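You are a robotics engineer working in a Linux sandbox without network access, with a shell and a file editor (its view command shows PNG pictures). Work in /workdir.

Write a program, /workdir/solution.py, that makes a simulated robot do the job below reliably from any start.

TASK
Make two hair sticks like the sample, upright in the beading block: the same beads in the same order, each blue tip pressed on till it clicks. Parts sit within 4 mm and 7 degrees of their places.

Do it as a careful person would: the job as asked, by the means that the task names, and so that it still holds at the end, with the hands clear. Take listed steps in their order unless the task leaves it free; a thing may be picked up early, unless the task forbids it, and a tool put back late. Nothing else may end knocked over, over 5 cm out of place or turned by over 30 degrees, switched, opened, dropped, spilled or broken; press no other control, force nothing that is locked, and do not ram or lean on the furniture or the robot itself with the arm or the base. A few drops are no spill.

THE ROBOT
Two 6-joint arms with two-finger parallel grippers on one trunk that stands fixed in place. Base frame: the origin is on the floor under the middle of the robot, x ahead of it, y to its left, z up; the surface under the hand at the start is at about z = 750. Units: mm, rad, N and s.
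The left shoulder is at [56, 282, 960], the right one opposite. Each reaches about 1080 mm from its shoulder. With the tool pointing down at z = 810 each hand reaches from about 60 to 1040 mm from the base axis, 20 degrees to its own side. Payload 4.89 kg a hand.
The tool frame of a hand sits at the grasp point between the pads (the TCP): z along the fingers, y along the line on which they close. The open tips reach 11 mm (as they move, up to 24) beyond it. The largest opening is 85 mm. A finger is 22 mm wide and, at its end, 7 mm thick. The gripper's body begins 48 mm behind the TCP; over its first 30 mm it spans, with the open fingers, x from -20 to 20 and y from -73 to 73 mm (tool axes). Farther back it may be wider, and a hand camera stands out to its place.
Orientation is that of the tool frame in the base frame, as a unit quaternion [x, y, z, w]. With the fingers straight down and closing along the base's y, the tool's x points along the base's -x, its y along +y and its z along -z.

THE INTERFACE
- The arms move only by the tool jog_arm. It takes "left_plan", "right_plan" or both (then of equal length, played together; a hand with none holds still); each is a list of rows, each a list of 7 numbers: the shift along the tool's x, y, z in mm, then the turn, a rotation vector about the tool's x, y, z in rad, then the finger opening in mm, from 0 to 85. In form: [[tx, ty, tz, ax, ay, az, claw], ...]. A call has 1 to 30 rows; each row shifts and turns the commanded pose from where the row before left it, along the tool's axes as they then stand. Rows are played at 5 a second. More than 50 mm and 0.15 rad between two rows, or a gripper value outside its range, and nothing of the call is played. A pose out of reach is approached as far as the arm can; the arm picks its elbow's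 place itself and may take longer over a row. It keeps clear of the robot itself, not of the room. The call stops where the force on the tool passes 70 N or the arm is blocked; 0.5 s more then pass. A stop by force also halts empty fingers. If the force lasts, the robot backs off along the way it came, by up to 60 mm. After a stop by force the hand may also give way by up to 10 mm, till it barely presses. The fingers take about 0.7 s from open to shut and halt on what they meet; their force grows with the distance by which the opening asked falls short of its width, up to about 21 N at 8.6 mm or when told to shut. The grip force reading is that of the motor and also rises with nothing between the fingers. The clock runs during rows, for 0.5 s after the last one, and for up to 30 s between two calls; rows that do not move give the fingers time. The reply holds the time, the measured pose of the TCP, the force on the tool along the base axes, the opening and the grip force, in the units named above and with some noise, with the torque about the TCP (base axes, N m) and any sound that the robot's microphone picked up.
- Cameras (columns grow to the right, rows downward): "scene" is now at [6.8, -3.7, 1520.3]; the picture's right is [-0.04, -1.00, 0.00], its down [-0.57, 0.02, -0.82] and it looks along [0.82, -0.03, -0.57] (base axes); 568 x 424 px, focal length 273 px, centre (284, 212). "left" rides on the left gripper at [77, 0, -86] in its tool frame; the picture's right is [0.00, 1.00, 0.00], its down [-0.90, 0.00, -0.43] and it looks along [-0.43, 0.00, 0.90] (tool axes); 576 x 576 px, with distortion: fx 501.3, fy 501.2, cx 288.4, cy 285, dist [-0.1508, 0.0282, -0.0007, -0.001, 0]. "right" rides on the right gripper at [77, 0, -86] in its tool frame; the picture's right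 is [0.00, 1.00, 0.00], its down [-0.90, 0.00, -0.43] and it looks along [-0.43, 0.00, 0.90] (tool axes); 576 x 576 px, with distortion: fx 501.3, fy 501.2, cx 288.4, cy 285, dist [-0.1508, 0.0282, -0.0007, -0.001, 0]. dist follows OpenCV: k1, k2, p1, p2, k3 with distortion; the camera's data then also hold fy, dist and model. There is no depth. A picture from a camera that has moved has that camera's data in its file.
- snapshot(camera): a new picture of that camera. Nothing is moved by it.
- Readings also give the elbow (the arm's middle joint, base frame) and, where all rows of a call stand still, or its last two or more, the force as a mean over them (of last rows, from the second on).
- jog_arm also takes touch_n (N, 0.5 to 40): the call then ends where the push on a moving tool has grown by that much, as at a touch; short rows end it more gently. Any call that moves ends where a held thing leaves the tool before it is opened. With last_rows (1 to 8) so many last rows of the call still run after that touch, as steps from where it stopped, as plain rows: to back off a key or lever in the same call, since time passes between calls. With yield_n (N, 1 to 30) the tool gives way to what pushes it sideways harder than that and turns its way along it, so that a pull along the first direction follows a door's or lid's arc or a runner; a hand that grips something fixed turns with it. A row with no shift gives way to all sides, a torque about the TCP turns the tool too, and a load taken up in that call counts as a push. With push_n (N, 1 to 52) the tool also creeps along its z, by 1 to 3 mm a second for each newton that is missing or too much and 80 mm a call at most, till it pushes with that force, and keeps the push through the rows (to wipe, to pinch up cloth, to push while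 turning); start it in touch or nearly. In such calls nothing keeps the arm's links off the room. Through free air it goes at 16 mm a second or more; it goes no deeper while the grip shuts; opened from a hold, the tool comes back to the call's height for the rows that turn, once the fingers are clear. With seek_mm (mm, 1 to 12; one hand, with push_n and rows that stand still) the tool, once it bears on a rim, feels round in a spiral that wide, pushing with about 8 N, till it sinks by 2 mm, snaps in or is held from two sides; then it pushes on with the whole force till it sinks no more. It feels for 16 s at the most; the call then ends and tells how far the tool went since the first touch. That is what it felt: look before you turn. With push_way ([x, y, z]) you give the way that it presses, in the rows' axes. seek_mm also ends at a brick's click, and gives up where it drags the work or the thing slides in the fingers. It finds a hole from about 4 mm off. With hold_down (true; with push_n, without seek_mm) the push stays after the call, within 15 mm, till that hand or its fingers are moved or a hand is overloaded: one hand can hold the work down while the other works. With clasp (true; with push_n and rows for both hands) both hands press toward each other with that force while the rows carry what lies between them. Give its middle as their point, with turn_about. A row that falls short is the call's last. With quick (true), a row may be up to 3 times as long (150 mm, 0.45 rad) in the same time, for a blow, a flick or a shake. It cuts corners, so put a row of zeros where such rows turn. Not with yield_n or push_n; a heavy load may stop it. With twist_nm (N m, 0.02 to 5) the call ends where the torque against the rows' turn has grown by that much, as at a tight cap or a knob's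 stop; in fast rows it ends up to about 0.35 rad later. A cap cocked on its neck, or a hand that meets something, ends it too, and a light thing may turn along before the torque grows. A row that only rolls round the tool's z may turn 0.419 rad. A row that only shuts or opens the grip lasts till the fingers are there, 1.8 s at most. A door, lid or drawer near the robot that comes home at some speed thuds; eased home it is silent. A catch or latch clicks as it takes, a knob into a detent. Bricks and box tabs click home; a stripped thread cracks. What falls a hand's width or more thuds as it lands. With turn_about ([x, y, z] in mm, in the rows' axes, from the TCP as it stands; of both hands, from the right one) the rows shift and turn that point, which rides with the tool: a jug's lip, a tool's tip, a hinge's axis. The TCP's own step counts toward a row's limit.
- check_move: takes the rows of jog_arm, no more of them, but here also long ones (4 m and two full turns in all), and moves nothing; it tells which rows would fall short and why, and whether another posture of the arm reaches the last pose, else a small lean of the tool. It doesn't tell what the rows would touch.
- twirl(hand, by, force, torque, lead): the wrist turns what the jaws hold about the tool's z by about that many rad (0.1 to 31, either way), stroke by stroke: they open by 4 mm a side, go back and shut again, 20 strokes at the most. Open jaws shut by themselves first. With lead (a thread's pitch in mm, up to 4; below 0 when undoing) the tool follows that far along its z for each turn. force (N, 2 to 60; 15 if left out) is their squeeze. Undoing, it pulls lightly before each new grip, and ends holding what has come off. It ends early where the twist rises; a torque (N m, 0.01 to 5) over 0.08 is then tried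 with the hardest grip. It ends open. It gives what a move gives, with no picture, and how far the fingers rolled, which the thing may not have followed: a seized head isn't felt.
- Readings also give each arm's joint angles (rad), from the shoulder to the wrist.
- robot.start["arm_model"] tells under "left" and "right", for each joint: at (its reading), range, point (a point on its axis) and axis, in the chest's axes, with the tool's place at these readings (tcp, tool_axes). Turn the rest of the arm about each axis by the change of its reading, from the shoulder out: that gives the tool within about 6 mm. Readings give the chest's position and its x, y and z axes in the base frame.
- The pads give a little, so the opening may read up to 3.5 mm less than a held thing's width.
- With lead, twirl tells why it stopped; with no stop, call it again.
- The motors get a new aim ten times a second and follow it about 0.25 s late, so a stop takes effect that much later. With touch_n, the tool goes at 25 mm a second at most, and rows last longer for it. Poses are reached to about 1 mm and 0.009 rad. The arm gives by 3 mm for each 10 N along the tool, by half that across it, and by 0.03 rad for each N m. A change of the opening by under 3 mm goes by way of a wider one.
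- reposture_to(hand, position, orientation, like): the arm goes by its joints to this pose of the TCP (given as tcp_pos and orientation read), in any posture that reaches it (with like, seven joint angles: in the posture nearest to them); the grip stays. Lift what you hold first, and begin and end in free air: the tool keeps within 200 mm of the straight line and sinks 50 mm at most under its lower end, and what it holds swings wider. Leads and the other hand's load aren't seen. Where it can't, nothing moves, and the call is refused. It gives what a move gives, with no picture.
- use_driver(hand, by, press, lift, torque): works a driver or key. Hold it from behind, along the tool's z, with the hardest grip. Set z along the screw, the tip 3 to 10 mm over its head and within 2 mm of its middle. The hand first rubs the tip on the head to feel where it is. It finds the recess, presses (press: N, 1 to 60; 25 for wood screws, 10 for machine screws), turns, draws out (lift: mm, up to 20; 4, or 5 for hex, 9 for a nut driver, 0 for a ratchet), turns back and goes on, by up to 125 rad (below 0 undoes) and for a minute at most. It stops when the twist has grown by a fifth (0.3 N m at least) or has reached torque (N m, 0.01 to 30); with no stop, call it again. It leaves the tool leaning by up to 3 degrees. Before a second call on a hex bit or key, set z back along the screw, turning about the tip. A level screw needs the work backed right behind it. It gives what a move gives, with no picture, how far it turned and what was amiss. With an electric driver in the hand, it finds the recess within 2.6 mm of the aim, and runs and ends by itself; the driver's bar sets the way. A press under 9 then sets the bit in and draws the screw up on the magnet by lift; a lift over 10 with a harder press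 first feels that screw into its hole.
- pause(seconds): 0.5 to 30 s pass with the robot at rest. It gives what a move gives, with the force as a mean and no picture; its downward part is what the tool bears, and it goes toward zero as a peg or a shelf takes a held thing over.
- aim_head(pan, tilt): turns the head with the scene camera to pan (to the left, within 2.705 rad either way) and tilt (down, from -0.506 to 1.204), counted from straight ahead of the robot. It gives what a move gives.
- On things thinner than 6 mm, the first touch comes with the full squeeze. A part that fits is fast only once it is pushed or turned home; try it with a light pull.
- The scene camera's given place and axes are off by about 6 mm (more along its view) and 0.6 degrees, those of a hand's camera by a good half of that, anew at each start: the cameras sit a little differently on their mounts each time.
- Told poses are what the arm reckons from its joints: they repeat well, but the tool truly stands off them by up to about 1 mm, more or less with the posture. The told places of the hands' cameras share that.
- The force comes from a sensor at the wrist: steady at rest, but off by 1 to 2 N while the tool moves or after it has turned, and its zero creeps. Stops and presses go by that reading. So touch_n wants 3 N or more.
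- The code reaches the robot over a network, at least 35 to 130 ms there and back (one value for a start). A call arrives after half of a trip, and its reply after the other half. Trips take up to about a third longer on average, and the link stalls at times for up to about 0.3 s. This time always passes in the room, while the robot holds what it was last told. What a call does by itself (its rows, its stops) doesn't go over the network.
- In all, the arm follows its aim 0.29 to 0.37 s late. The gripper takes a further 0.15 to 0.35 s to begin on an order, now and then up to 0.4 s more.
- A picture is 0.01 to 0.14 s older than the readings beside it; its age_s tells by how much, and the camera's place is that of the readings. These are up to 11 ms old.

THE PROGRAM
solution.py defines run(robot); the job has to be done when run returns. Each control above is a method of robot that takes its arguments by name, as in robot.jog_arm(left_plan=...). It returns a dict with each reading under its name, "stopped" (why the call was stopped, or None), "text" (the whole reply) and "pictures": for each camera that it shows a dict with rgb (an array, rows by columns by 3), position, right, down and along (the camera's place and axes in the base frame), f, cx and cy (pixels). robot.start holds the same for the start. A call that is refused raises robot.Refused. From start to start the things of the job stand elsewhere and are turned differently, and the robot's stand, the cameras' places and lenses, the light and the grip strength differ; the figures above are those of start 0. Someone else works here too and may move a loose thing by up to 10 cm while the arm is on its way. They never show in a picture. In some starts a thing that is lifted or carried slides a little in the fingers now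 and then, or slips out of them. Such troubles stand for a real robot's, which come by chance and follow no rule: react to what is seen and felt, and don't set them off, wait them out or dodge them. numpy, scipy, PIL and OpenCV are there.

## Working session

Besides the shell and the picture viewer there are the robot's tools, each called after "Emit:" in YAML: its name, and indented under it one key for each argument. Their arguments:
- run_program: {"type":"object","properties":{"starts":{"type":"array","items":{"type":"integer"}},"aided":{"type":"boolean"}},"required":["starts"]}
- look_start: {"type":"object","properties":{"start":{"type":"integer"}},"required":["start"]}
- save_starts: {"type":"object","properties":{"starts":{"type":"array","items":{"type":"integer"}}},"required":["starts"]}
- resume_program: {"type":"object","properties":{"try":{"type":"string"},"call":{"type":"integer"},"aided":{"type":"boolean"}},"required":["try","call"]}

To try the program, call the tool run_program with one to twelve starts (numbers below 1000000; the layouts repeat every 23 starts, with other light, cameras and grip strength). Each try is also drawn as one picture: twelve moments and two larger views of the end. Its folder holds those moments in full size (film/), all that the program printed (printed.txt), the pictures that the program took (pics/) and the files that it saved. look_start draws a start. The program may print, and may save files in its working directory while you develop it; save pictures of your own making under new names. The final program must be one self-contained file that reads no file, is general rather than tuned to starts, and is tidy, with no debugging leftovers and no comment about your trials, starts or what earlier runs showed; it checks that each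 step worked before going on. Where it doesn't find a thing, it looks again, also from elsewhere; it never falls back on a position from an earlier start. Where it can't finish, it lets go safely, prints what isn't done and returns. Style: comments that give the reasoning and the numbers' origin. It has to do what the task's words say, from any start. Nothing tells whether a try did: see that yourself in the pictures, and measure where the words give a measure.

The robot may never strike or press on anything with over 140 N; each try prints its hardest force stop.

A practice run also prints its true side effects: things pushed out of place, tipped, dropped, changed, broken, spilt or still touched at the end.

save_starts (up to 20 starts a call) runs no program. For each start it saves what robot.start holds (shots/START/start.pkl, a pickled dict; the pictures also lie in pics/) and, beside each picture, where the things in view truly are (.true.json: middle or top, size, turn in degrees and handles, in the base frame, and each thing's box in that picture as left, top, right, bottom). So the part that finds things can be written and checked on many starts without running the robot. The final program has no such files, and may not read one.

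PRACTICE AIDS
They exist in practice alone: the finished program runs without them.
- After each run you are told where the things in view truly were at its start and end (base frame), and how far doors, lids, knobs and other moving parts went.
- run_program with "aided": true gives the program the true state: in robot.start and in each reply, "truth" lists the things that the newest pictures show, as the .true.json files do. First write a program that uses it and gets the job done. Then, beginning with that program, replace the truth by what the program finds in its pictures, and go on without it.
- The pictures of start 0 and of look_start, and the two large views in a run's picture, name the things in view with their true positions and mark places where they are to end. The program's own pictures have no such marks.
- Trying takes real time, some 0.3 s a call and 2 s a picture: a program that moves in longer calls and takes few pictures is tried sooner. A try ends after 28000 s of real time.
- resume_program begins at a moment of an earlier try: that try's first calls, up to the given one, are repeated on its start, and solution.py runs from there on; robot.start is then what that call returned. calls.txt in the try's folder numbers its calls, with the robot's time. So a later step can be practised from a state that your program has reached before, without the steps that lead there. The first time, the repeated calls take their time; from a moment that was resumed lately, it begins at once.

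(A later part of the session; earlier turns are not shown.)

Emit:
look_start:
  start: 1

```text
time: 0.0
left_tcp_pos: [488.9, 397.4, 1018.8]
left_orientation: [0.0, 1.0, 0.0, -0.001]
left_ft_force: [0.0, 0.0, 0.0]
left_wrist_torque: [0.0, 0.0, 0.0]
left_finger_gap: 85.1
left_gripper_force: 0.1
left_joint angles: [-0.265, -0.154, 0.0, 2.033, 1.878, 1.571, -0.265]
left_elbow: [-1.0, 396.0, 1380.1]
right_tcp_pos: [551.3, -100.6, 1100.1]
right_orientation: [0.001, 1.0, 0.001, 0.001]
right_ft_force: [0.0, 0.0, 0.0]
right_wrist_torque: [0.0, 0.0, 0.0]
right_finger_gap: 85.1
right_gripper_force: 0.1
right_joint angles: [0.346, 0.188, 0.0, 1.473, 1.663, 1.571, 0.347]
right_elbow: [133.0, -386.0, 1377.0]
chest position: [-0.0, -0.1, 960.0]
chest axes: [[1.0, -0.0002, 0.0], [0.0002, 1.0, 0.0], [0.0, 0.0, 1.0]]
head pan, tilt: [0.094, 0.777]
pictures: runs/003_start1/pics/000_scene.png, runs/003_start1/pics/000_right.png, runs/003_start1/pics/000_left.png
```

Emit:
look_start:
  start: 7

```text
time: 0.0
left_tcp_pos: [597.7, 261.4, 1104.1]
left_orientation: [0.0, 1.0, -0.001, 0.0]
left_ft_force: [0.0, 0.0, 0.0]
left_wrist_torque: [0.0, 0.0, 0.0]
left_finger_gap: 85.2
left_gripper_force: 0.1
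left_joint angles: [0.044, 0.126, 0.0, 1.534, 1.662, 1.569, 0.044]
left_elbow: [112.9, 411.0, 1382.2]
right_tcp_pos: [579.9, -278.8, 1112.1]
right_orientation: [0.0, 1.0, 0.0, 0.0]
right_ft_force: [0.0, 0.0, 0.0]
right_wrist_torque: [0.0, 0.0, 0.0]
right_finger_gap: 85.2
right_gripper_force: 0.1
right_joint angles: [0.014, 0.073, 0.0, 1.573, 1.646, 1.571, 0.014]
right_elbow: [91.0, -413.0, 1383.8]
chest position: [-0.1, -0.1, 960.1]
chest axes: [[1.0, -0.0002, 0.0], [0.0002, 1.0, 0.0], [0.0, 0.0, 1.0]]
head pan, tilt: [0.133, 0.496]
pictures: runs/004_start7/pics/000_scene.png, runs/004_start7/pics/000_right.png, runs/004_start7/pics/000_left.png
```

```bash
cd /workdir; cat > mont.py <<'E'
import sys,cv2,numpy as np
def mont(files,out,cols=3,size=None):
    ims=[cv2.imread(f) if isinstance(f,str) else f for f in files]
    h=max(i.shape[0] for i in ims); w=max(i.shape[1] for i in ims)
    rows=(len(ims)+cols-1)//cols
    M=np.zeros((rows*h,cols*w,3),np.uint8)
    for k,i in enumerate(ims):
        M[(k//cols)*h:(k//cols)*h+i.shape[0],(k%cols)*w:(k%cols)*w+i.shape[1]]=i
    if size: M=cv2.resize(M,None,fx=size,fy=size,interpolation=cv2.INTER_AREA if size<1 else cv2.INTER_CUBIC)
    cv2.imwrite(out,M)
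if __name__=='__main__':
    mont(sys.argv[4:],sys.argv[1],int(sys.argv[2]),float(sys.argv[3]))
E
python3 mont.py pics/a.png 3 1 runs/003_start1/pics/*.png runs/004_start7/pics/*.png
python3 - <<'E'
import cv2,json
from mont import mont
ims=[]
for s in [0,4,18,19,1,7,13,23,46,11,14,20]:
    im=cv2.imread(f'/workdir/shots/{s}/pics/000_scene.png')
    c=json.load(open(f'/workdir/shots/{s}/pics/000_scene.json'))
    t=[x for x in json.load(open(f'/workdir/shots/{s}/pics/000_scene.true.json'))['things'] if x['name']=='hair stick'][0]
    import numpy as np
    p=np.array(t['centre'])+[110,30,40]-c['position']
    u=int(c['cx']+c['f']*p@c['right']/(p@c['along']));v=int(c['cy']+c['f']*p@c['down']/(p@c['along']))
    ims.append(cv2.resize(im[v-55:v+55,u-75:u+75],None,fx=4,fy=4,interpolation=cv2.INTER_CUBIC))
mont(ims,'/workdir/pics/b.png',3)
E
```

```text
(no output)
```

View /workdir/pics/a.png

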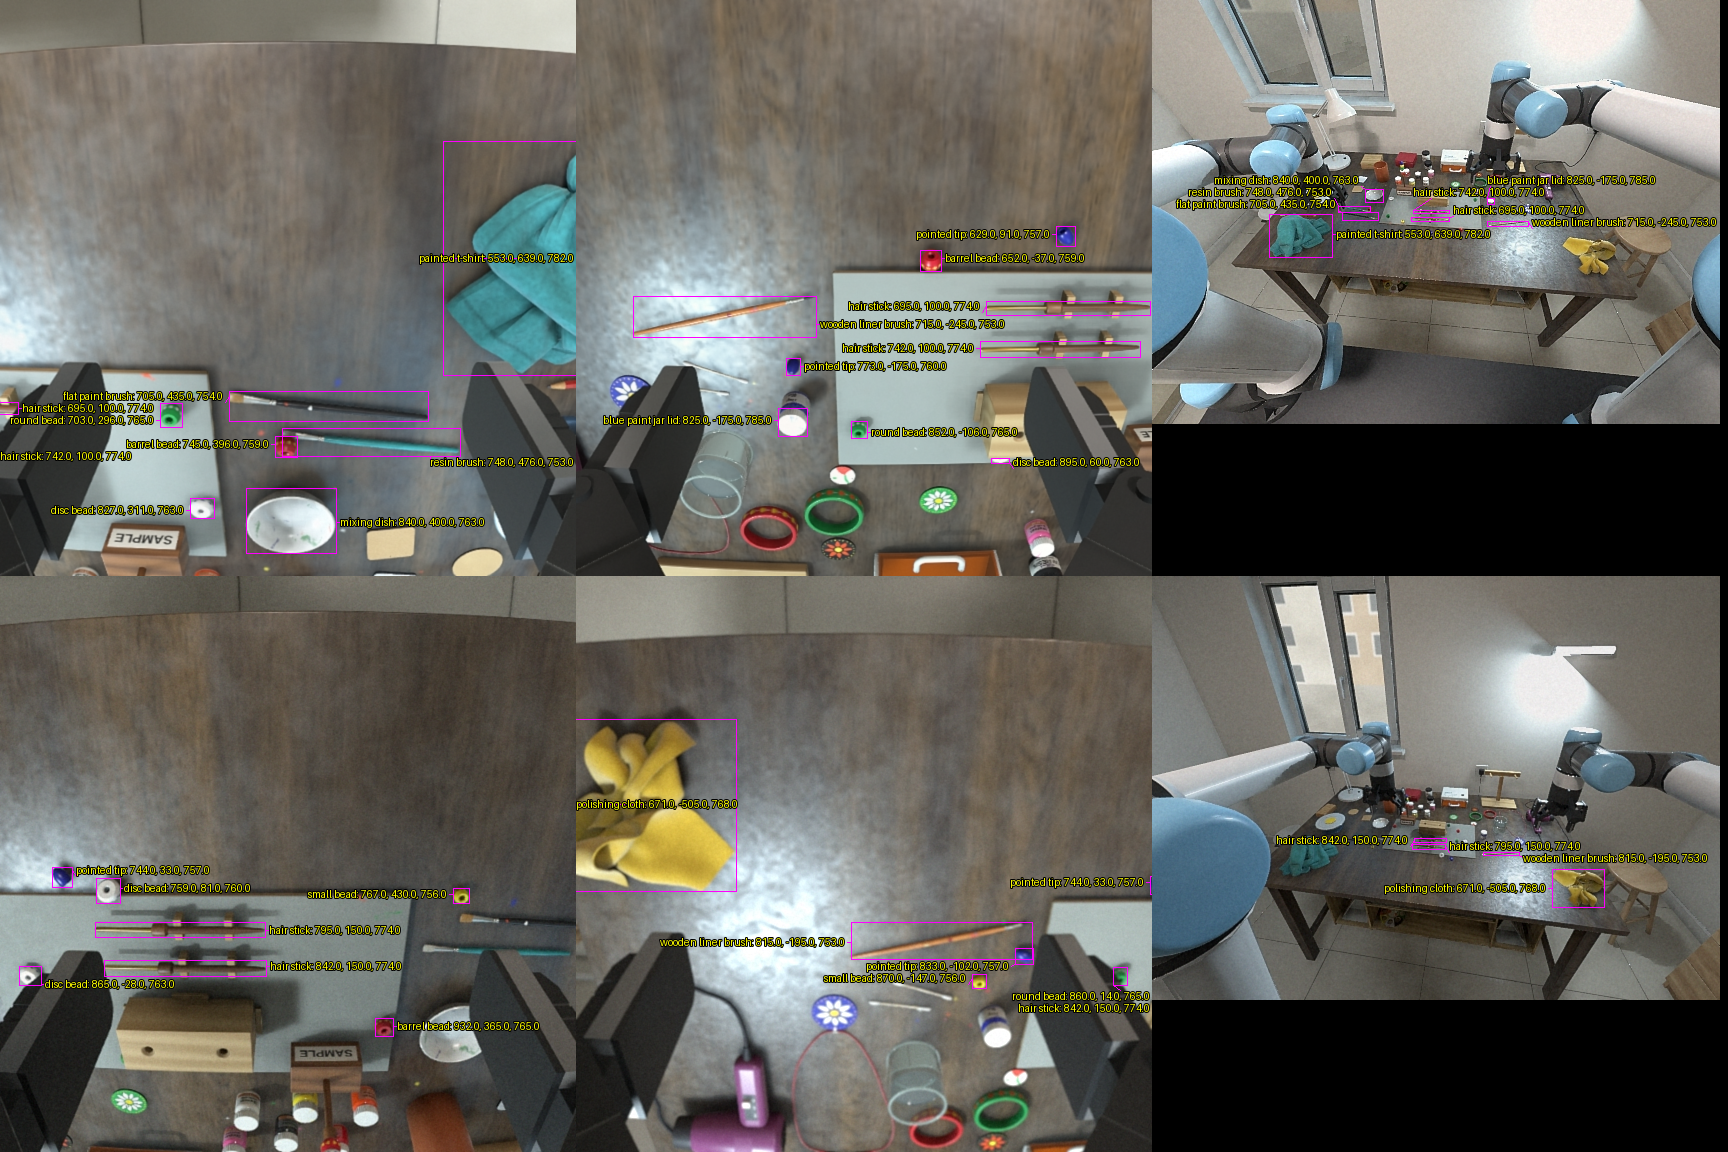

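View /workdir/pics/b.png

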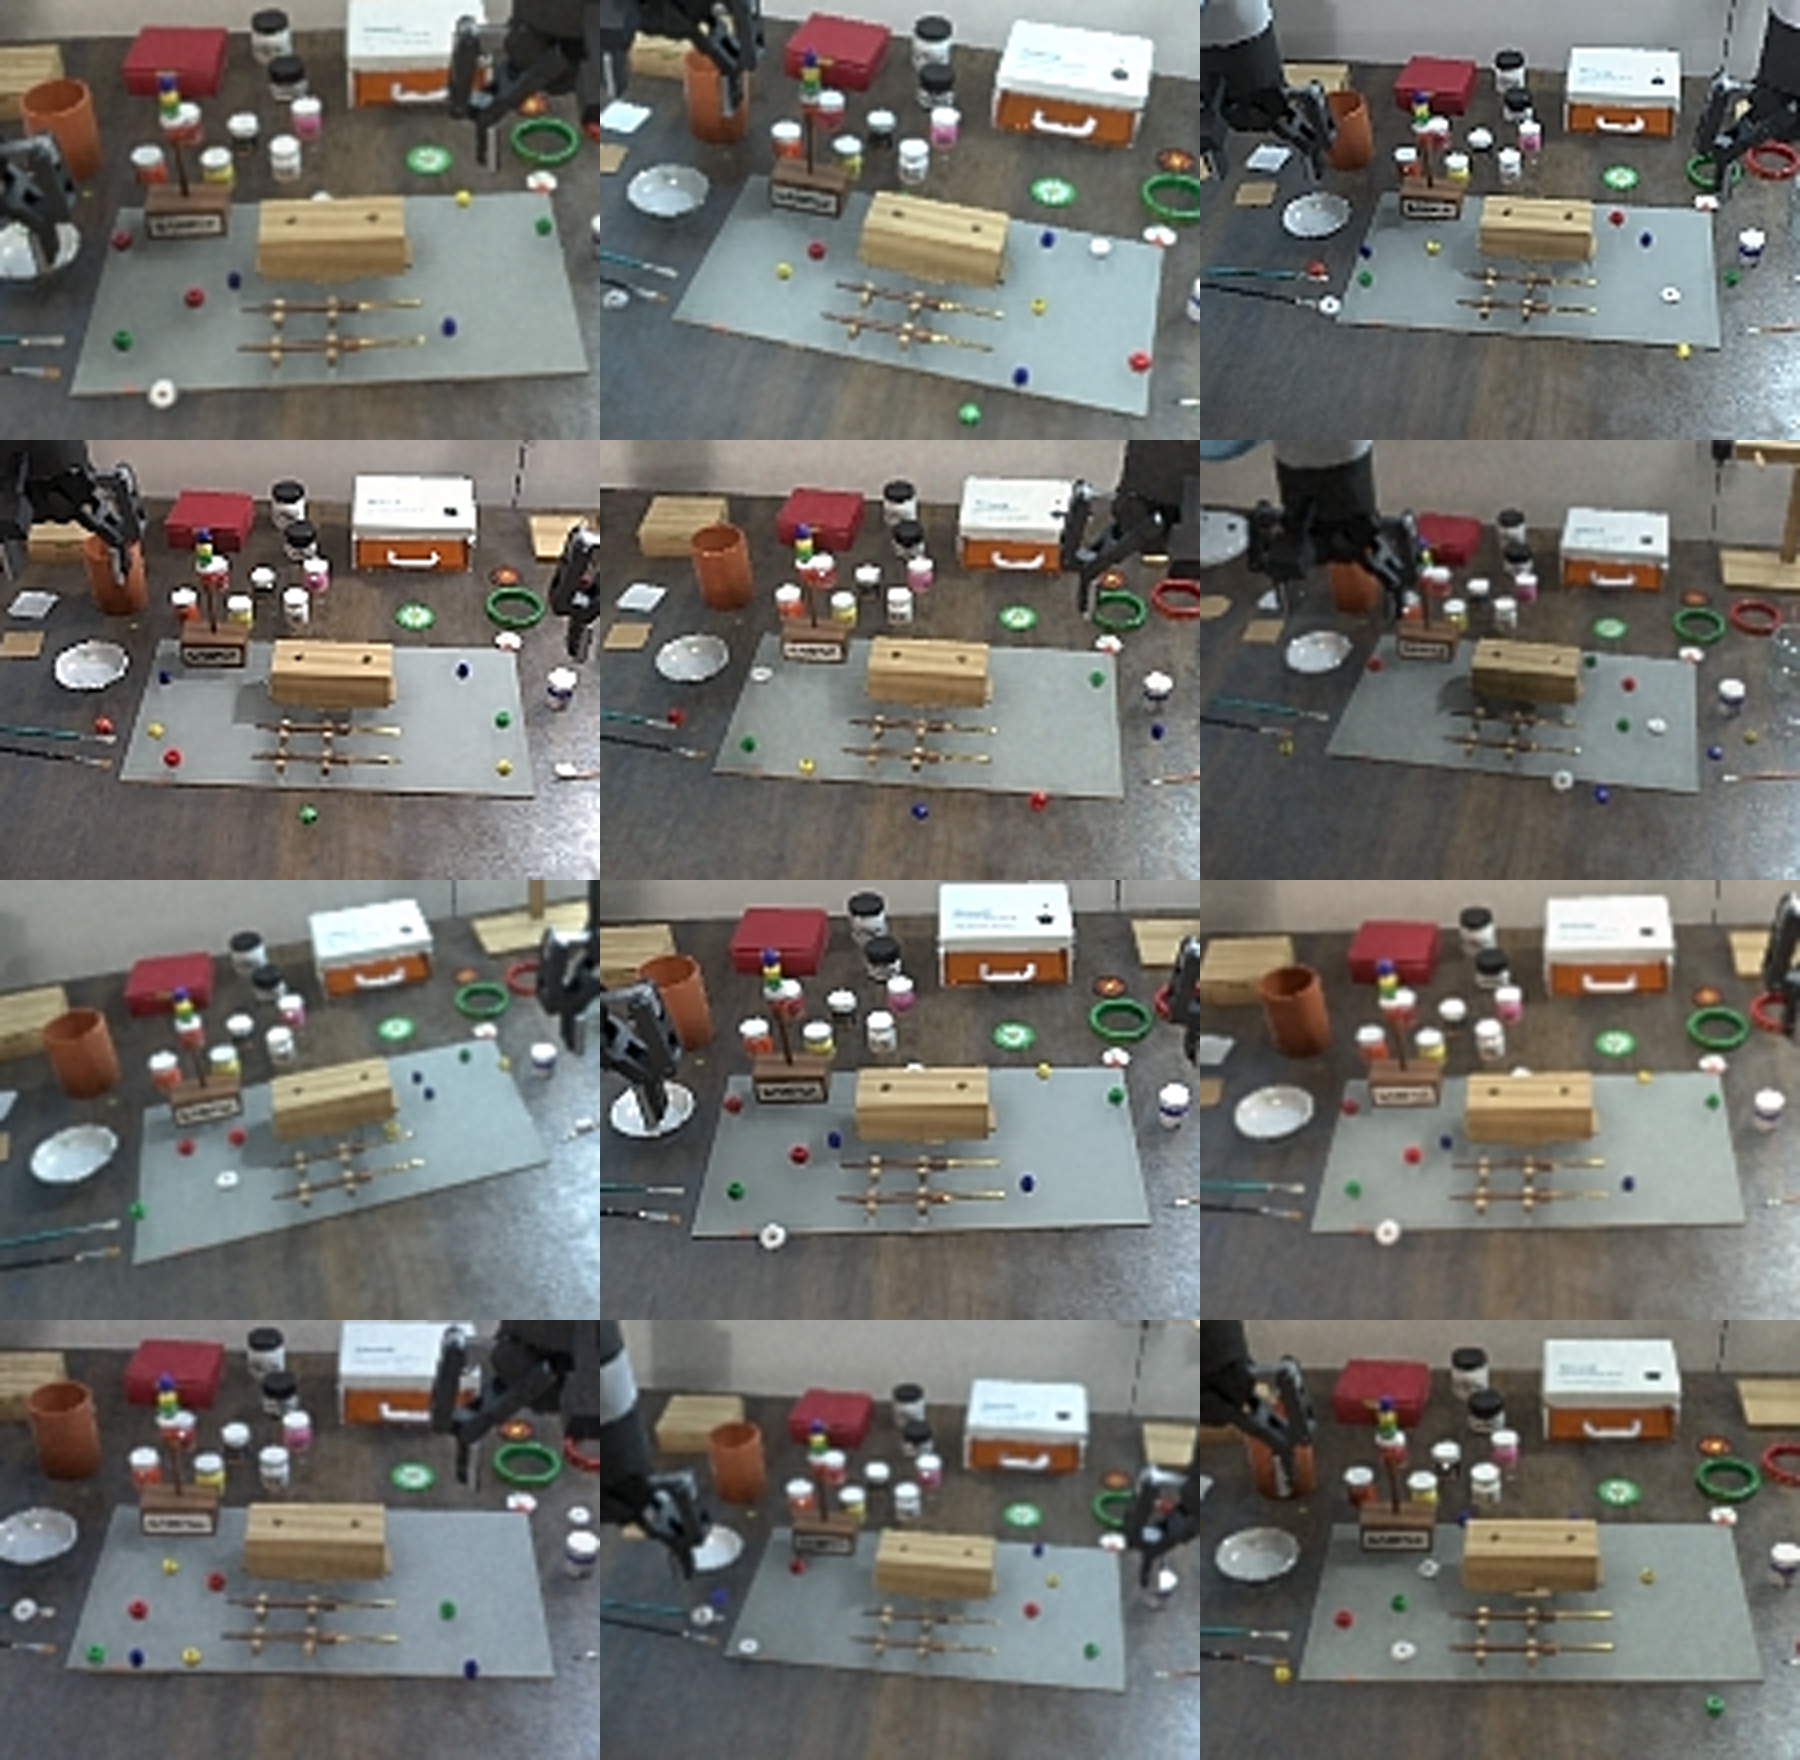

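```bash
mkdir -p /workdir/dev; cd /workdir; cat > dev/mini.py <<'E'
import numpy as np, cv2, pickle
from scipy.spatial.transform import Rotation as Rot
DOWN=np.array([[-1,0,0],[0,1,0],[0,0,-1.]])
def rv(v): return Rot.from_rotvec(v).as_matrix()
def rz(a): return rv([0,0,a])
def unit(v): v=np.asarray(v,float); return v/np.linalg.norm(v)
CAM_P=np.array([77,0,-86.]); CAM_A=unit([-0.431,0,0.9022])
class Arm:
    def __init__(s,robot,side):
        s.r=robot; s.side=side; s.read(robot.start); s.claw=min(85,s.gap)
    def read(s,d):
        s.last=d; s.p=np.array(d[s.side+'_tcp_pos']); s.R=Rot.from_quat(d[s.side+'_orientation']).as_matrix(); s.gap=d[s.side+'_finger_gap']; s.f=np.array(d[s.side+'_ft_force'])
    def rows(s,p,R,step=45,turn=0.14,claw=None):
        if claw is not None: s.claw=claw
        p=np.array(p,float); w=Rot.from_matrix(s.R.T@R).as_rotvec()
        n=int(max(1,np.ceil(np.linalg.norm(p-s.p)/step),np.ceil(np.linalg.norm(w)/turn)))
        out=[];Rc=s.R.copy()
        for i in range(n):
            out.append([*map(float,Rc.T@(p-s.p)/n),*map(float,w/n),float(s.claw)]); Rc=Rc@rv(w/n)
        return out
    def jog(s,rows,**k):
        d=s.r.jog_arm(**{s.side+'_plan':rows},**k); s.read(d); return d
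    def go(s,p,R=None,step=45,turn=0.14,claw=None,**k):
        R=s.R if R is None else R
        rows=s.rows(p,R,step,turn,claw)
        for i in range(0,len(rows),30):
            d=s.jog(rows[i:i+30],**k)
            if d['stopped']: print('STOP',d['stopped']); break
        print(s.side,'go',np.round(p,1),'err',np.round(s.p-p,2),np.round(Rot.from_matrix(s.R.T@R).as_rotvec(),4),'f',s.f,'gap',s.gap,'t',d['time'])
        return d
    def snap(s):
        d=s.r.snapshot(camera=s.side); return d
    def lookpose(s,target,dist,az,el):
        # camera looks along azimuth az, el below horizontal; camera sits under/behind the hand
        a=np.array([np.cos(el),0,-np.sin(el)]); pitch=np.pi/2-el-np.arcsin(0.431)
        R=rz(az)@rv([0,-pitch,0])@DOWN
        c=np.array(target)-dist*(R@CAM_A)
        return c-R@CAM_P,R
E
cat dev/mini.py > solution.py; cat >> solution.py <<'E'
def run(robot):
    L=Arm(robot,'left'); Rr=Arm(robot,'right')
    d=Rr.go([520,-350,1080],DOWN); print(d['text']); print(d.keys(), d['pictures'].keys())
    D=np.radians
    def look(A,t,dist,az,el):
        p,R=A.lookpose(t,dist,D(az),D(el)); A.go(p,R); d=A.snap(); return d
    d=look(L,[882,200,890],260,0,25); print(d['text']); print({k:v for k,v in d['pictures']['left'].items() if k!='rgb'}); print(d.get('truth'))
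    look(L,[882,200,915],180,0,10)
    L.go([700,200,1050],DOWN)
    look(L,[780,100,760],400,0,85)
    look(L,[830,50,810],250,0,75)
    look(L,[830,50,800],230,0,50)
    look(L,[718,50,774],220,0,85)
    look(L,[659,196,759],170,0,75)
    look(L,[718,241,765],170,0,65)
    look(L,[775,165,765],170,0,65)
    L.go([650,50,900],DOWN)
    look(L,[695,50,774],200,0,50)
    L.go([650,350,1050],DOWN)
    look(Rr,[780,-100,760],400,0,85)
    look(Rr,[718,-58,767],170,0,55)
    look(Rr,[880,-120,765],180,0,65)
    Rr.go([800,-150,1000],DOWN)
    look(Rr,[830,30,790],280,90,45)
E
```

```text
(no output)
```

Emit:
run_program:
  starts: [0]
  aided: true

```text
start 0: the program ran to its end; ended at 36 s after 33 calls; force stops 0; side effects: none; picture: runs/005_start0/film.png
truly, at the start (base frame, mm): hair stick middle [695.0, 50.0, 774.0], turned 0.0 degrees; barrel bead middle [769.0, 182.0, 765.0], turned 97.0 degrees; disc bead middle [659.0, 196.0, 759.0], turned 74.0 degrees; round bead middle [718.0, 241.0, 765.0], turned -4.0 degrees; hair stick middle [742.0, 50.0, 774.0], turned 0.0 degrees; barrel bead middle [853.0, 265.0, 765.0], turned -75.0 degrees; disc bead middle [905.0, 64.0, 763.0], turned -78.0 degrees; round bead middle [851.0, -165.0, 765.0], turned -13.0 degrees; small bead middle [899.0, -86.0, 764.0], turned -134.0 degrees; pointed tip middle [790.0, 146.0, 767.0], turned 167.0 degrees; pointed tip middle [718.0, -58.0, 767.0], turned -176.0 degrees; flat paint brush middle [705.0, 385.0, 754.0], turned -98.0 degrees; resin brush middle [738.0, 385.0, 753.0], turned -94.0 degrees; mixing dish middle [840.0, 350.0, 763.0], turned -60.0 degrees; painted t-shirt middle [553.0, 589.0, 782.0], its own corners (two of the hem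, then the upper outer ends) [[474.0, 585.0, 751.0], [546.0, 593.0, 751.0], [602.0, 491.0, 751.0], [498.0, 666.0, 751.0]], the middle of its top edge [637.0, 567.0, 755.0], 20% lying open; sample middle [882.0, 200.0, 852.0], turned -90.0 degrees
truly, at the end (base frame, mm): hair stick middle [695.0, 50.0, 774.0], turned 0.0 degrees; barrel bead middle [769.0, 182.0, 765.0], turned 97.0 degrees; disc bead middle [659.0, 196.0, 759.0], turned 74.0 degrees; round bead middle [718.0, 241.0, 765.0], turned -4.0 degrees; small bead middle [887.0, 4.0, 764.0], turned -60.0 degrees; hair stick middle [742.0, 50.0, 774.0], turned 0.0 degrees; barrel bead middle [853.0, 265.0, 765.0], turned -75.0 degrees; disc bead middle [905.0, 64.0, 763.0], turned -78.0 degrees; small bead middle [899.0, -86.0, 764.0], turned -134.0 degrees; pointed tip middle [790.0, 146.0, 767.0], turned 167.0 degrees; pointed tip middle [718.0, -58.0, 767.0], turned -176.0 degrees; beading block middle [825.0, 50.0, 784.0], turned -90.0 degrees; blue paint jar lid middle [825.0, -225.0, 785.0], turned -80.0 degrees; small project board middle [790.0, 50.0, 762.0], turned -90.0 degrees; blue paint jar middle [825.0, -225.0, 768.0], turned -80.0 degrees; daisy pendant middle [985.0, -55.0, 751.0], turned -115.0 degrees
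op_z': [758.0, 810.0]}, {'name': 'small project board', 'centre': [790.0, 50.0, 762.0], 'size': [460.0, 250.0, 24.0], 'yaw': -90.0, 'tilt': 0, 'foot_top_z': [750.0, 774.0]}, {'name': 'yellow paint jar lid', 'centre': [955.0, 178.0, 785.0], 'size': [30.0, 30.0, 10.0], 'yaw': -68.0, 'tilt': 0, 'foot_top_z': [780.0, 790.0]}, {'name': 'mixing dish', 'centre': [840.0, 350.0, 763.0], 'size': [88.0, 86.0, 26.0], 'yaw': -60.0, 'tilt': 0, 'foot_top_z': [750.0, 776.0]}, {'name': 'orange paint jar lid', 'centre': [964.0, 253.0, 785.0], 'size': [30.0, 30.0, 10.0], 'yaw': -124.0, 'tilt': 0, 'foot_top_z': [780.0, 790.0]}]
left go [819.5 200.  958.9] err [-0.17  0.    0.77] [-0.0027  0.0079 -0.0053] f [ 1.2 -0.4 -1.3] gap 85.1 t 4.9
left go [ 700  200 1050] err [0.4 0.  0. ] [-0.002  0.004  0.006] f [ 0.   0.7 -0.3] gap 85.1 t 7.5
left go [ 787.1  100.  1050.9] err [-13.36  14.6   -0.53] [ 0.0023  0.053  -0.0016] f [-0.5  0.3  0.1] gap 85.1 t 9.2
left go [825.3  50.  952.9] err [-2.56  0.7  -1.45] [-0.0014 -0.0004 -0.0062] f [-1.   0.2 -0.1] gap 85.1 t 10.8
left go [778.2  50.  912.1] err [ 2.41 -1.2   0.85] [-0.0015 -0.0018  0.0042] f [ 0.2  0.  -0.3] gap 85.1 t 12.5
left go [740.8  50.  885.6] err [-0.56  0.    0.38] [ 0.0023  0.0044 -0.0016] f [-0.3  0.3  0. ] gap 85.1 t 14.4
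left go [675.  196.  824.6] err [-0.97  0.4  -0.08] [-0.0038 -0.0024 -0.0024] f [-0.4  0.7 -0.4] gap 85.1 t 16.2
left go [722.3 241.  832.4] err [0.36 0.3  0.24] [ 0.006  -0.0047  0.006 ] f [-0.6  0.7  0. ] gap 85.1 t 17.4
left go [779.3 165.  832.4] err [-0.24 -1.    0.54] [ 0.002   0.0013 -0.002 ] f [ 0.1  0.3 -0.5] gap 85.1 t 18.8
left go [650  50 900] err [0.  0.8 0.3] [ 0.    -0.002 -0.002] f [ 0.2  0.3 -0.5] gap 85.1 t 20.8
left go [662.5  50.  863.2] err [-0.28 -0.3  -0.07] [-0.0032  0.0001  0.0065] f [ 0.   0.4 -0.4] gap 85.1 t 21.9
left go [ 650  350 1050] err [ 0.  -0.9 -0.2] [-0.002  0.002 -0.002] f [-0.4  0.6  0. ] gap 85.1 t 24.3
right go [ 787.1 -100.  1050.9] err [-18.96 -17.2   -1.13] [-0.0082  0.0287  0.0005] f [ 0.5  0.3 -0.2] gap 85.1 t 26.9
right go [710.6 -58.  834.1] err [-0.78  0.2   0.61] [ 0.0037 -0.0051 -0.0043] f [0.5 0.4 0.1] gap 85.1 t 29.2
right go [ 880.1 -120.   841.4] err [-0.52  0.2  -0.62] [-0.002  -0.0007 -0.002 ] f [-0.3  0.2 -0.6] gap 85.1 t 31.0
right go [ 800 -150 1000] err [-0.1 -0.7  0.3] [ 0.002  0.004 -0.004] f [ 0.3 -0.2 -0.9] gap 85.1 t 32.8
right go [830.  -66.7 932.6] err [0.1  0.44 0.14] [ 0.004  -0.0046  0.0065] f [-1.6  2.3  1.6] gap 85.1 t 35.9
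```

```bash
cd /workdir; ls runs/005_start0 runs/005_start0/pics; cut -c1-1500 runs/005_start0/printed.txt | head -60; cat runs/005_start0/calls.txt | head -10 | cut -c1-300
```

```text
runs/005_start0:
calls.txt
film
film.png
pics
printed.txt
solution.py

runs/005_start0/pics:
000_left.json
000_left.png
000_right.json
000_right.png
000_scene.json
000_scene.png
003_left.json
003_left.png
005_left.json
005_left.png
009_left.json
009_left.png
011_left.json
011_left.png
014_left.json
014_left.png
016_left.json
016_left.png
018_left.json
018_left.png
020_left.json
020_left.png
023_left.json
023_left.png
026_left.json
026_left.png
030_right.json
030_right.png
032_right.json
032_right.png
035_right.json
035_right.png
038_right.json
038_right.png
right go [ 520 -350 1080] err [-0.1  0.1  0.6] [0.006 0.002 0.   ] f [ 0.1  0.6 -0.4] gap 85.1 t 2.0
time: 2.0
left_tcp_pos: [561.6, 271.4, 1020.1]
left_orientation: [0.0, 1.0, 0.0, 0.001]
left_ft_force: [-0.6, 0.4, -0.5]
left_wrist_torque: [-0.06, -0.08, 0.0]
left_finger_gap: 85.1
left_gripper_force: 0.0
left_joint angles: [0.03, 0.077, 0.0, 1.81, 1.887, 1.571, 0.03]
left_elbow: [92.0, 412.0, 1384.2]
right_tcp_pos: [519.9, -349.9, 1080.6]
right_orientation: [0.0, 1.0, 0.003, 0.001]
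right_ft_force: [0.1, 0.6, -0.4]
right_wrist_torque: [-0.09, 0.03, 0.0]
right_finger_gap: 85.1
right_gripper_force: 0.0
right_joint angles: [-0.143, -0.101, 0.0, 1.826, 1.726, 1.566, -0.143]
right_elbow: [19.1, -407.0, 1382.9]
right joints allow a turn about the tool's z of: [3.142, -2.793]
chest position: [-0.1, -0.1, 959.9]
chest axes: [[1.0, -0.0001, 0.0], [0.0001, 1.0, 0.0001], [0.0, -0.0001, 1.0]]
head pan, tilt: [-0.04, 0.613]
dict_keys(['stopped', 'text', 'time', 'left_tcp_pos', 'left_orientation', 'left_ft_force', 'left_wrist_torque', 'left_finger_gap', 'left_gripper_force', 'left_joint angles', 'left_elbow', 'right_tcp_pos', 'right_orientation', 'right_ft_force', 'right_wrist_torque', 'right_finger_gap', 'right_gripper_force', 'right_joint angles', 'right_elbow', "right joints allow a turn about the tool's z of", 'chest position', 'chest axes', 'head pan, tilt', 'truth', 'pictures']) dict_keys([])
left go [760.5 200.  982.4] err [-0.56  0.1   0.28] [ 0.0032 -0.0081  0.0031] f [ 1.1  0.7 -1.2] gap 85.1 t 3.7
taken
{'position': array([ 646.4,  198.5, 1001.1]), 'right': array([-4.2e-03,  1.0e+00, -2.0e-04]), 'down': array([0.4295, 0.0019, 0.9031]), 'along': array([ 0.903 ,  0.0036, -0.4295]), 'f': 501.3, 'cx': 288.4, 'cy': 285.0, 'fy': 501.2, 'dist': array([-0.1508,  0.0282, -0.0007, -0.001 ,  0.    ]), 'model': 'radial', 'age_s': 0.11}
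[{'name': 'hair stick', 'centre': [695.0, 50.0, 774.0], 'size': [14.0, 14.0, 169.0], 'yaw': 0.0, 'tilt': 90, 'foot_top_z': [766.0, 782.0]}, {'name': 'barrel bead', 'centre': [769.0, 182.0, 765.0], 'size': [20.0, 20.0, 14.0], 'yaw': 97.0, 'tilt': 0, 'foot_top_z': [758.0, 772.0]}, {'name': 'disc bead', 'centre': [659.0, 196.0, 759.0], 'size': [24.0, 24.0, 10.0], 'yaw': 74.0, 'tilt': 41, 'foot_top_z': [745.0, 773.0]}, {'name': 'hair stick', 'centre': [742.0, 50.0, 774.0], 'size': [14.0, 14.0, 169.0], 'yaw': 0.0, 'tilt': 90, 'foot_top_z': [766.0, 782.0]}, {'name': 'barrel bead', 'centre': [853.0, 265.0, 765.0], 'size': [20.0, 20.0, 14.0], 'yaw': -75.0, 'tilt': 0, 'foot_top_z': [758.0, 772.0]}, {'name': 'disc bead', 'centre': [905.0, 64.0, 763.0], 'size': [24.0, 24.0, 10.0], 'yaw': -78.0, 'tilt': 0, 'foot_top_z': [758.0, 768.0]}, {'name': 'round bead', 'centre': [851.0, -165.0, 765.0], 'size': [18.0, 18.0, 15.0], 'yaw': -13.0, 'tilt': 0, 'foot_top_z': [758.0, 773.0]}, {'name': 'small bead', 'centre': [899.0, -86.0, 764.0], 'size': [15.0, 15.0, 12.0], 'yaw': -134.0, 'tilt': 0, 'foot_top_z': [758.0, 770.0]}, {'name': 'pointed tip', 'centre': [790.0, 146.0, 767.0], 'size': [14.0, 14.0, 19.0], 'yaw': 167.0, 'tilt': 0, 'foot_top_z': [758.0, 777.0]}, {'name': 'pointed tip', 'centre': [718.0, -58.0, 767.0], 'size': [14.0, 14.0, 19.0], 'yaw': -176.0, 'tilt': 0, 'foot_top_z': [758.0, 777.0]}, {'name': 'sample', 'centre': [882.0, 200.0, 852.0], 'size': [80.0, 44.0, 189.0], 'yaw': -90.0, 'ti
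left go [819.5 200.  958.9] err [-0.17  0.    0.77] [-0.0027  0.0079 -0.0053] f [ 1.2 -0.4 -1.3] gap 85.1 t 4.9
left go [ 700  200 1050] err [0.4 0.  0. ] [-0.002  0.004  0.006] f [ 0.   0.7 -0.3] gap 85.1 t 7.5
left go [ 787.1  100.  1050.9] err [-13.36  14.6   -0.53] [ 0.0023  0.053  -0.0016] f [-0.5  0.3  0.1] gap 85.1 t 9.2
left go [825.3  50.  952.9] err [-2.56  0.7  -1.45] [-0.0014 -0.0004 -0.0062] f [-1.   0.2 -0.1] gap 85.1 t 10.8
left go [778.2  50.  912.1] err [ 2.41 -1.2   0.85] [-0.0015 -0.0018  0.0042] f [ 0.2  0.  -0.3] gap 85.1 t 12.5
left go [740.8  50.  885.6] err [-0.56  0.    0.38] [ 0.0023  0.0044 -0.0016] f [-0.3  0.3  0. ] gap 85.1 t 14.4
left go [675.  196.  824.6] err [-0.97  0.4  -0.08] [-0.0038 -0.0024 -0.0024] f [-0.4  0.7 -0.4] gap 85.1 t 16.2
left go [722.3 241.  832.4] err [0.36 0.3  0.24] [ 0.006  -0.0047  0.006 ] f [-0.6  0.7  0. ] gap 85.1 t 17.4
left go [779.3 165.  832.4] err [-0.24 -1.    0.54] [ 0.002   0.0013 -0.002 ] f [ 0.1  0.3 -0.5] gap 85.1 t 18.8
left go [650  50 900] err [0.  0.8 0.3] [ 0.    -0.002 -0.002] f [ 0.2  0.3 -0.5] gap 85.1 t 20.8
left go [662.5  50.  863.2] err [-0.28 -0.3  -0.07] [-0.0032  0.0001  0.0065] f [ 0.   0.4 -0.4] gap 85.1 t 21.9
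left go [ 650  350 1050] err [ 0.  -0.9 -0.2] [-0.002  0.002 -0.002] f [-0.4  0.6  0. ] gap 85.1 t 24.3
right go [ 787.1 -100.  1050.9] err [-18.96 -17.2   -1.13] [-0.0082  0.0287  0.0005] f [ 0.5  0.3 -0.2] gap 85.1 t 26.9
right go [710.6 -58.  834.1] err [-0.78  0.2   0.61] [ 0.0037 -0.0051 -0.0043] f [0.5 0.4 0.1] gap 85.1 t 29.2
right go [ 880.1 -120.   841.4] err [-0.52  0.2  -0.62] [-0.002  -0.0007 -0.002 ] f [-0.3  0.2 -0.6] gap 85.1 t 31.0
right go [ 800 -150 1000] err [-0.1 -0.7  0.3] [ 0.002  0.004 -0.004] f [ 0.3 -0.2 -0.9] gap 85.1 t 32.8
right go [830.  -66.7 932.6] err [0.1  0.44 0.14] [ 0.004  -0.0046  0.0065] f [-1.6  2.3  1.6] gap 85.1 t 35.9
1 2.0 s jog_arm
2 3.7 s jog_arm
3 3.8 s snapshot
4 4.9 s jog_arm
5 5.0 s snapshot
6 7.5 s jog_arm
7 9.2 s jog_arm
8 9.3 s snapshot
9 10.8 s jog_arm
10 10.8 s snapshot
```

View /workdir/runs/005_start0/film.png

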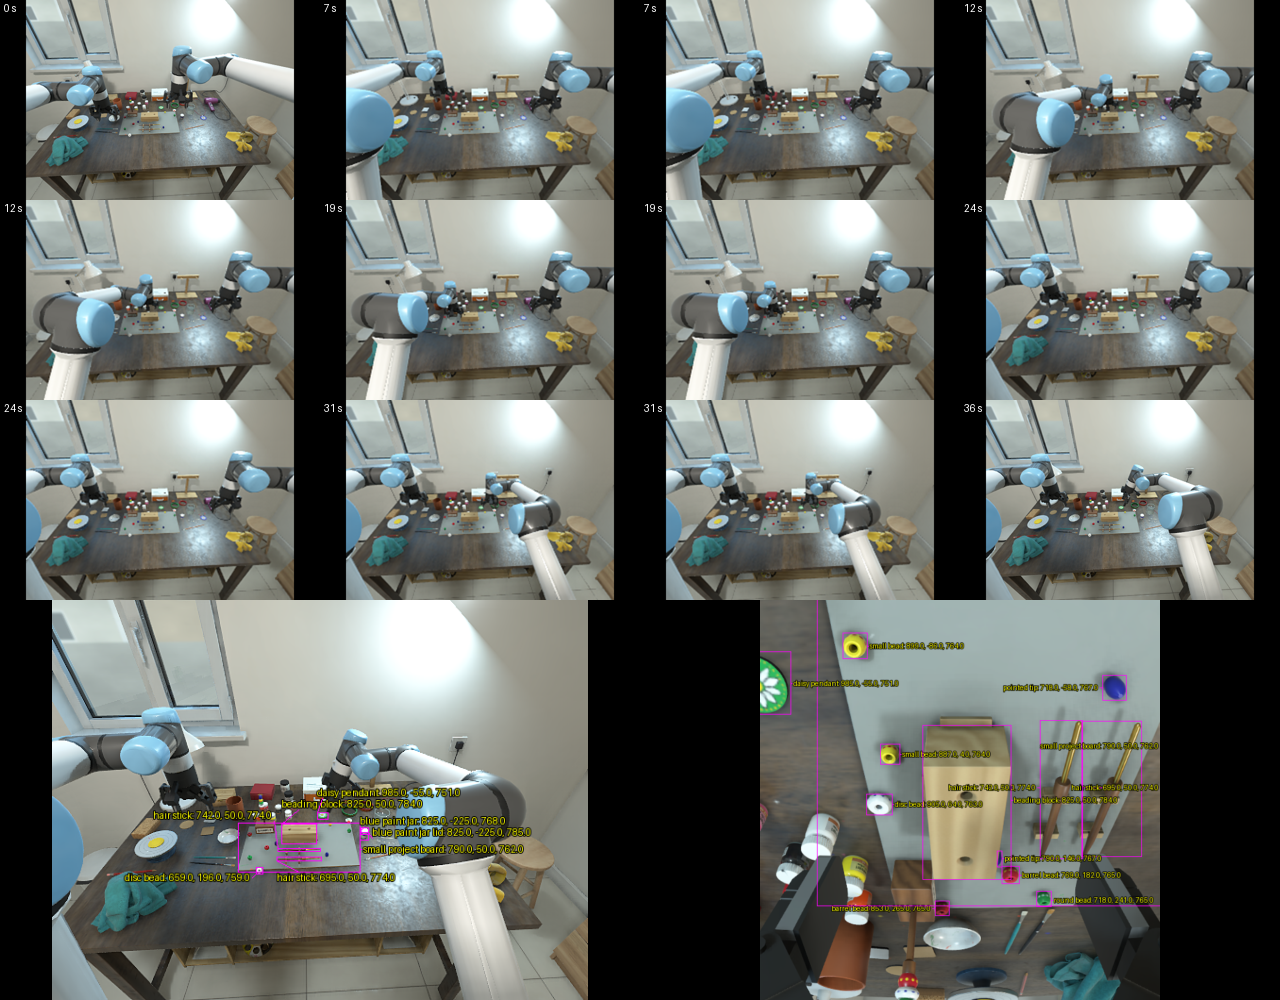

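```bash
cd /workdir; P=runs/005_start0/pics; python3 mont.py pics/a.png 3 1 $P/003*.png $P/005*.png $P/009*.png $P/011*.png $P/014*.png $P/016*.png;  python3 mont.py pics/b.png 3 1 $P/018*.png $P/020*.png $P/023*.png $P/026*.png $P/032*.png $P/035*.png
```

```text
(no output)
```

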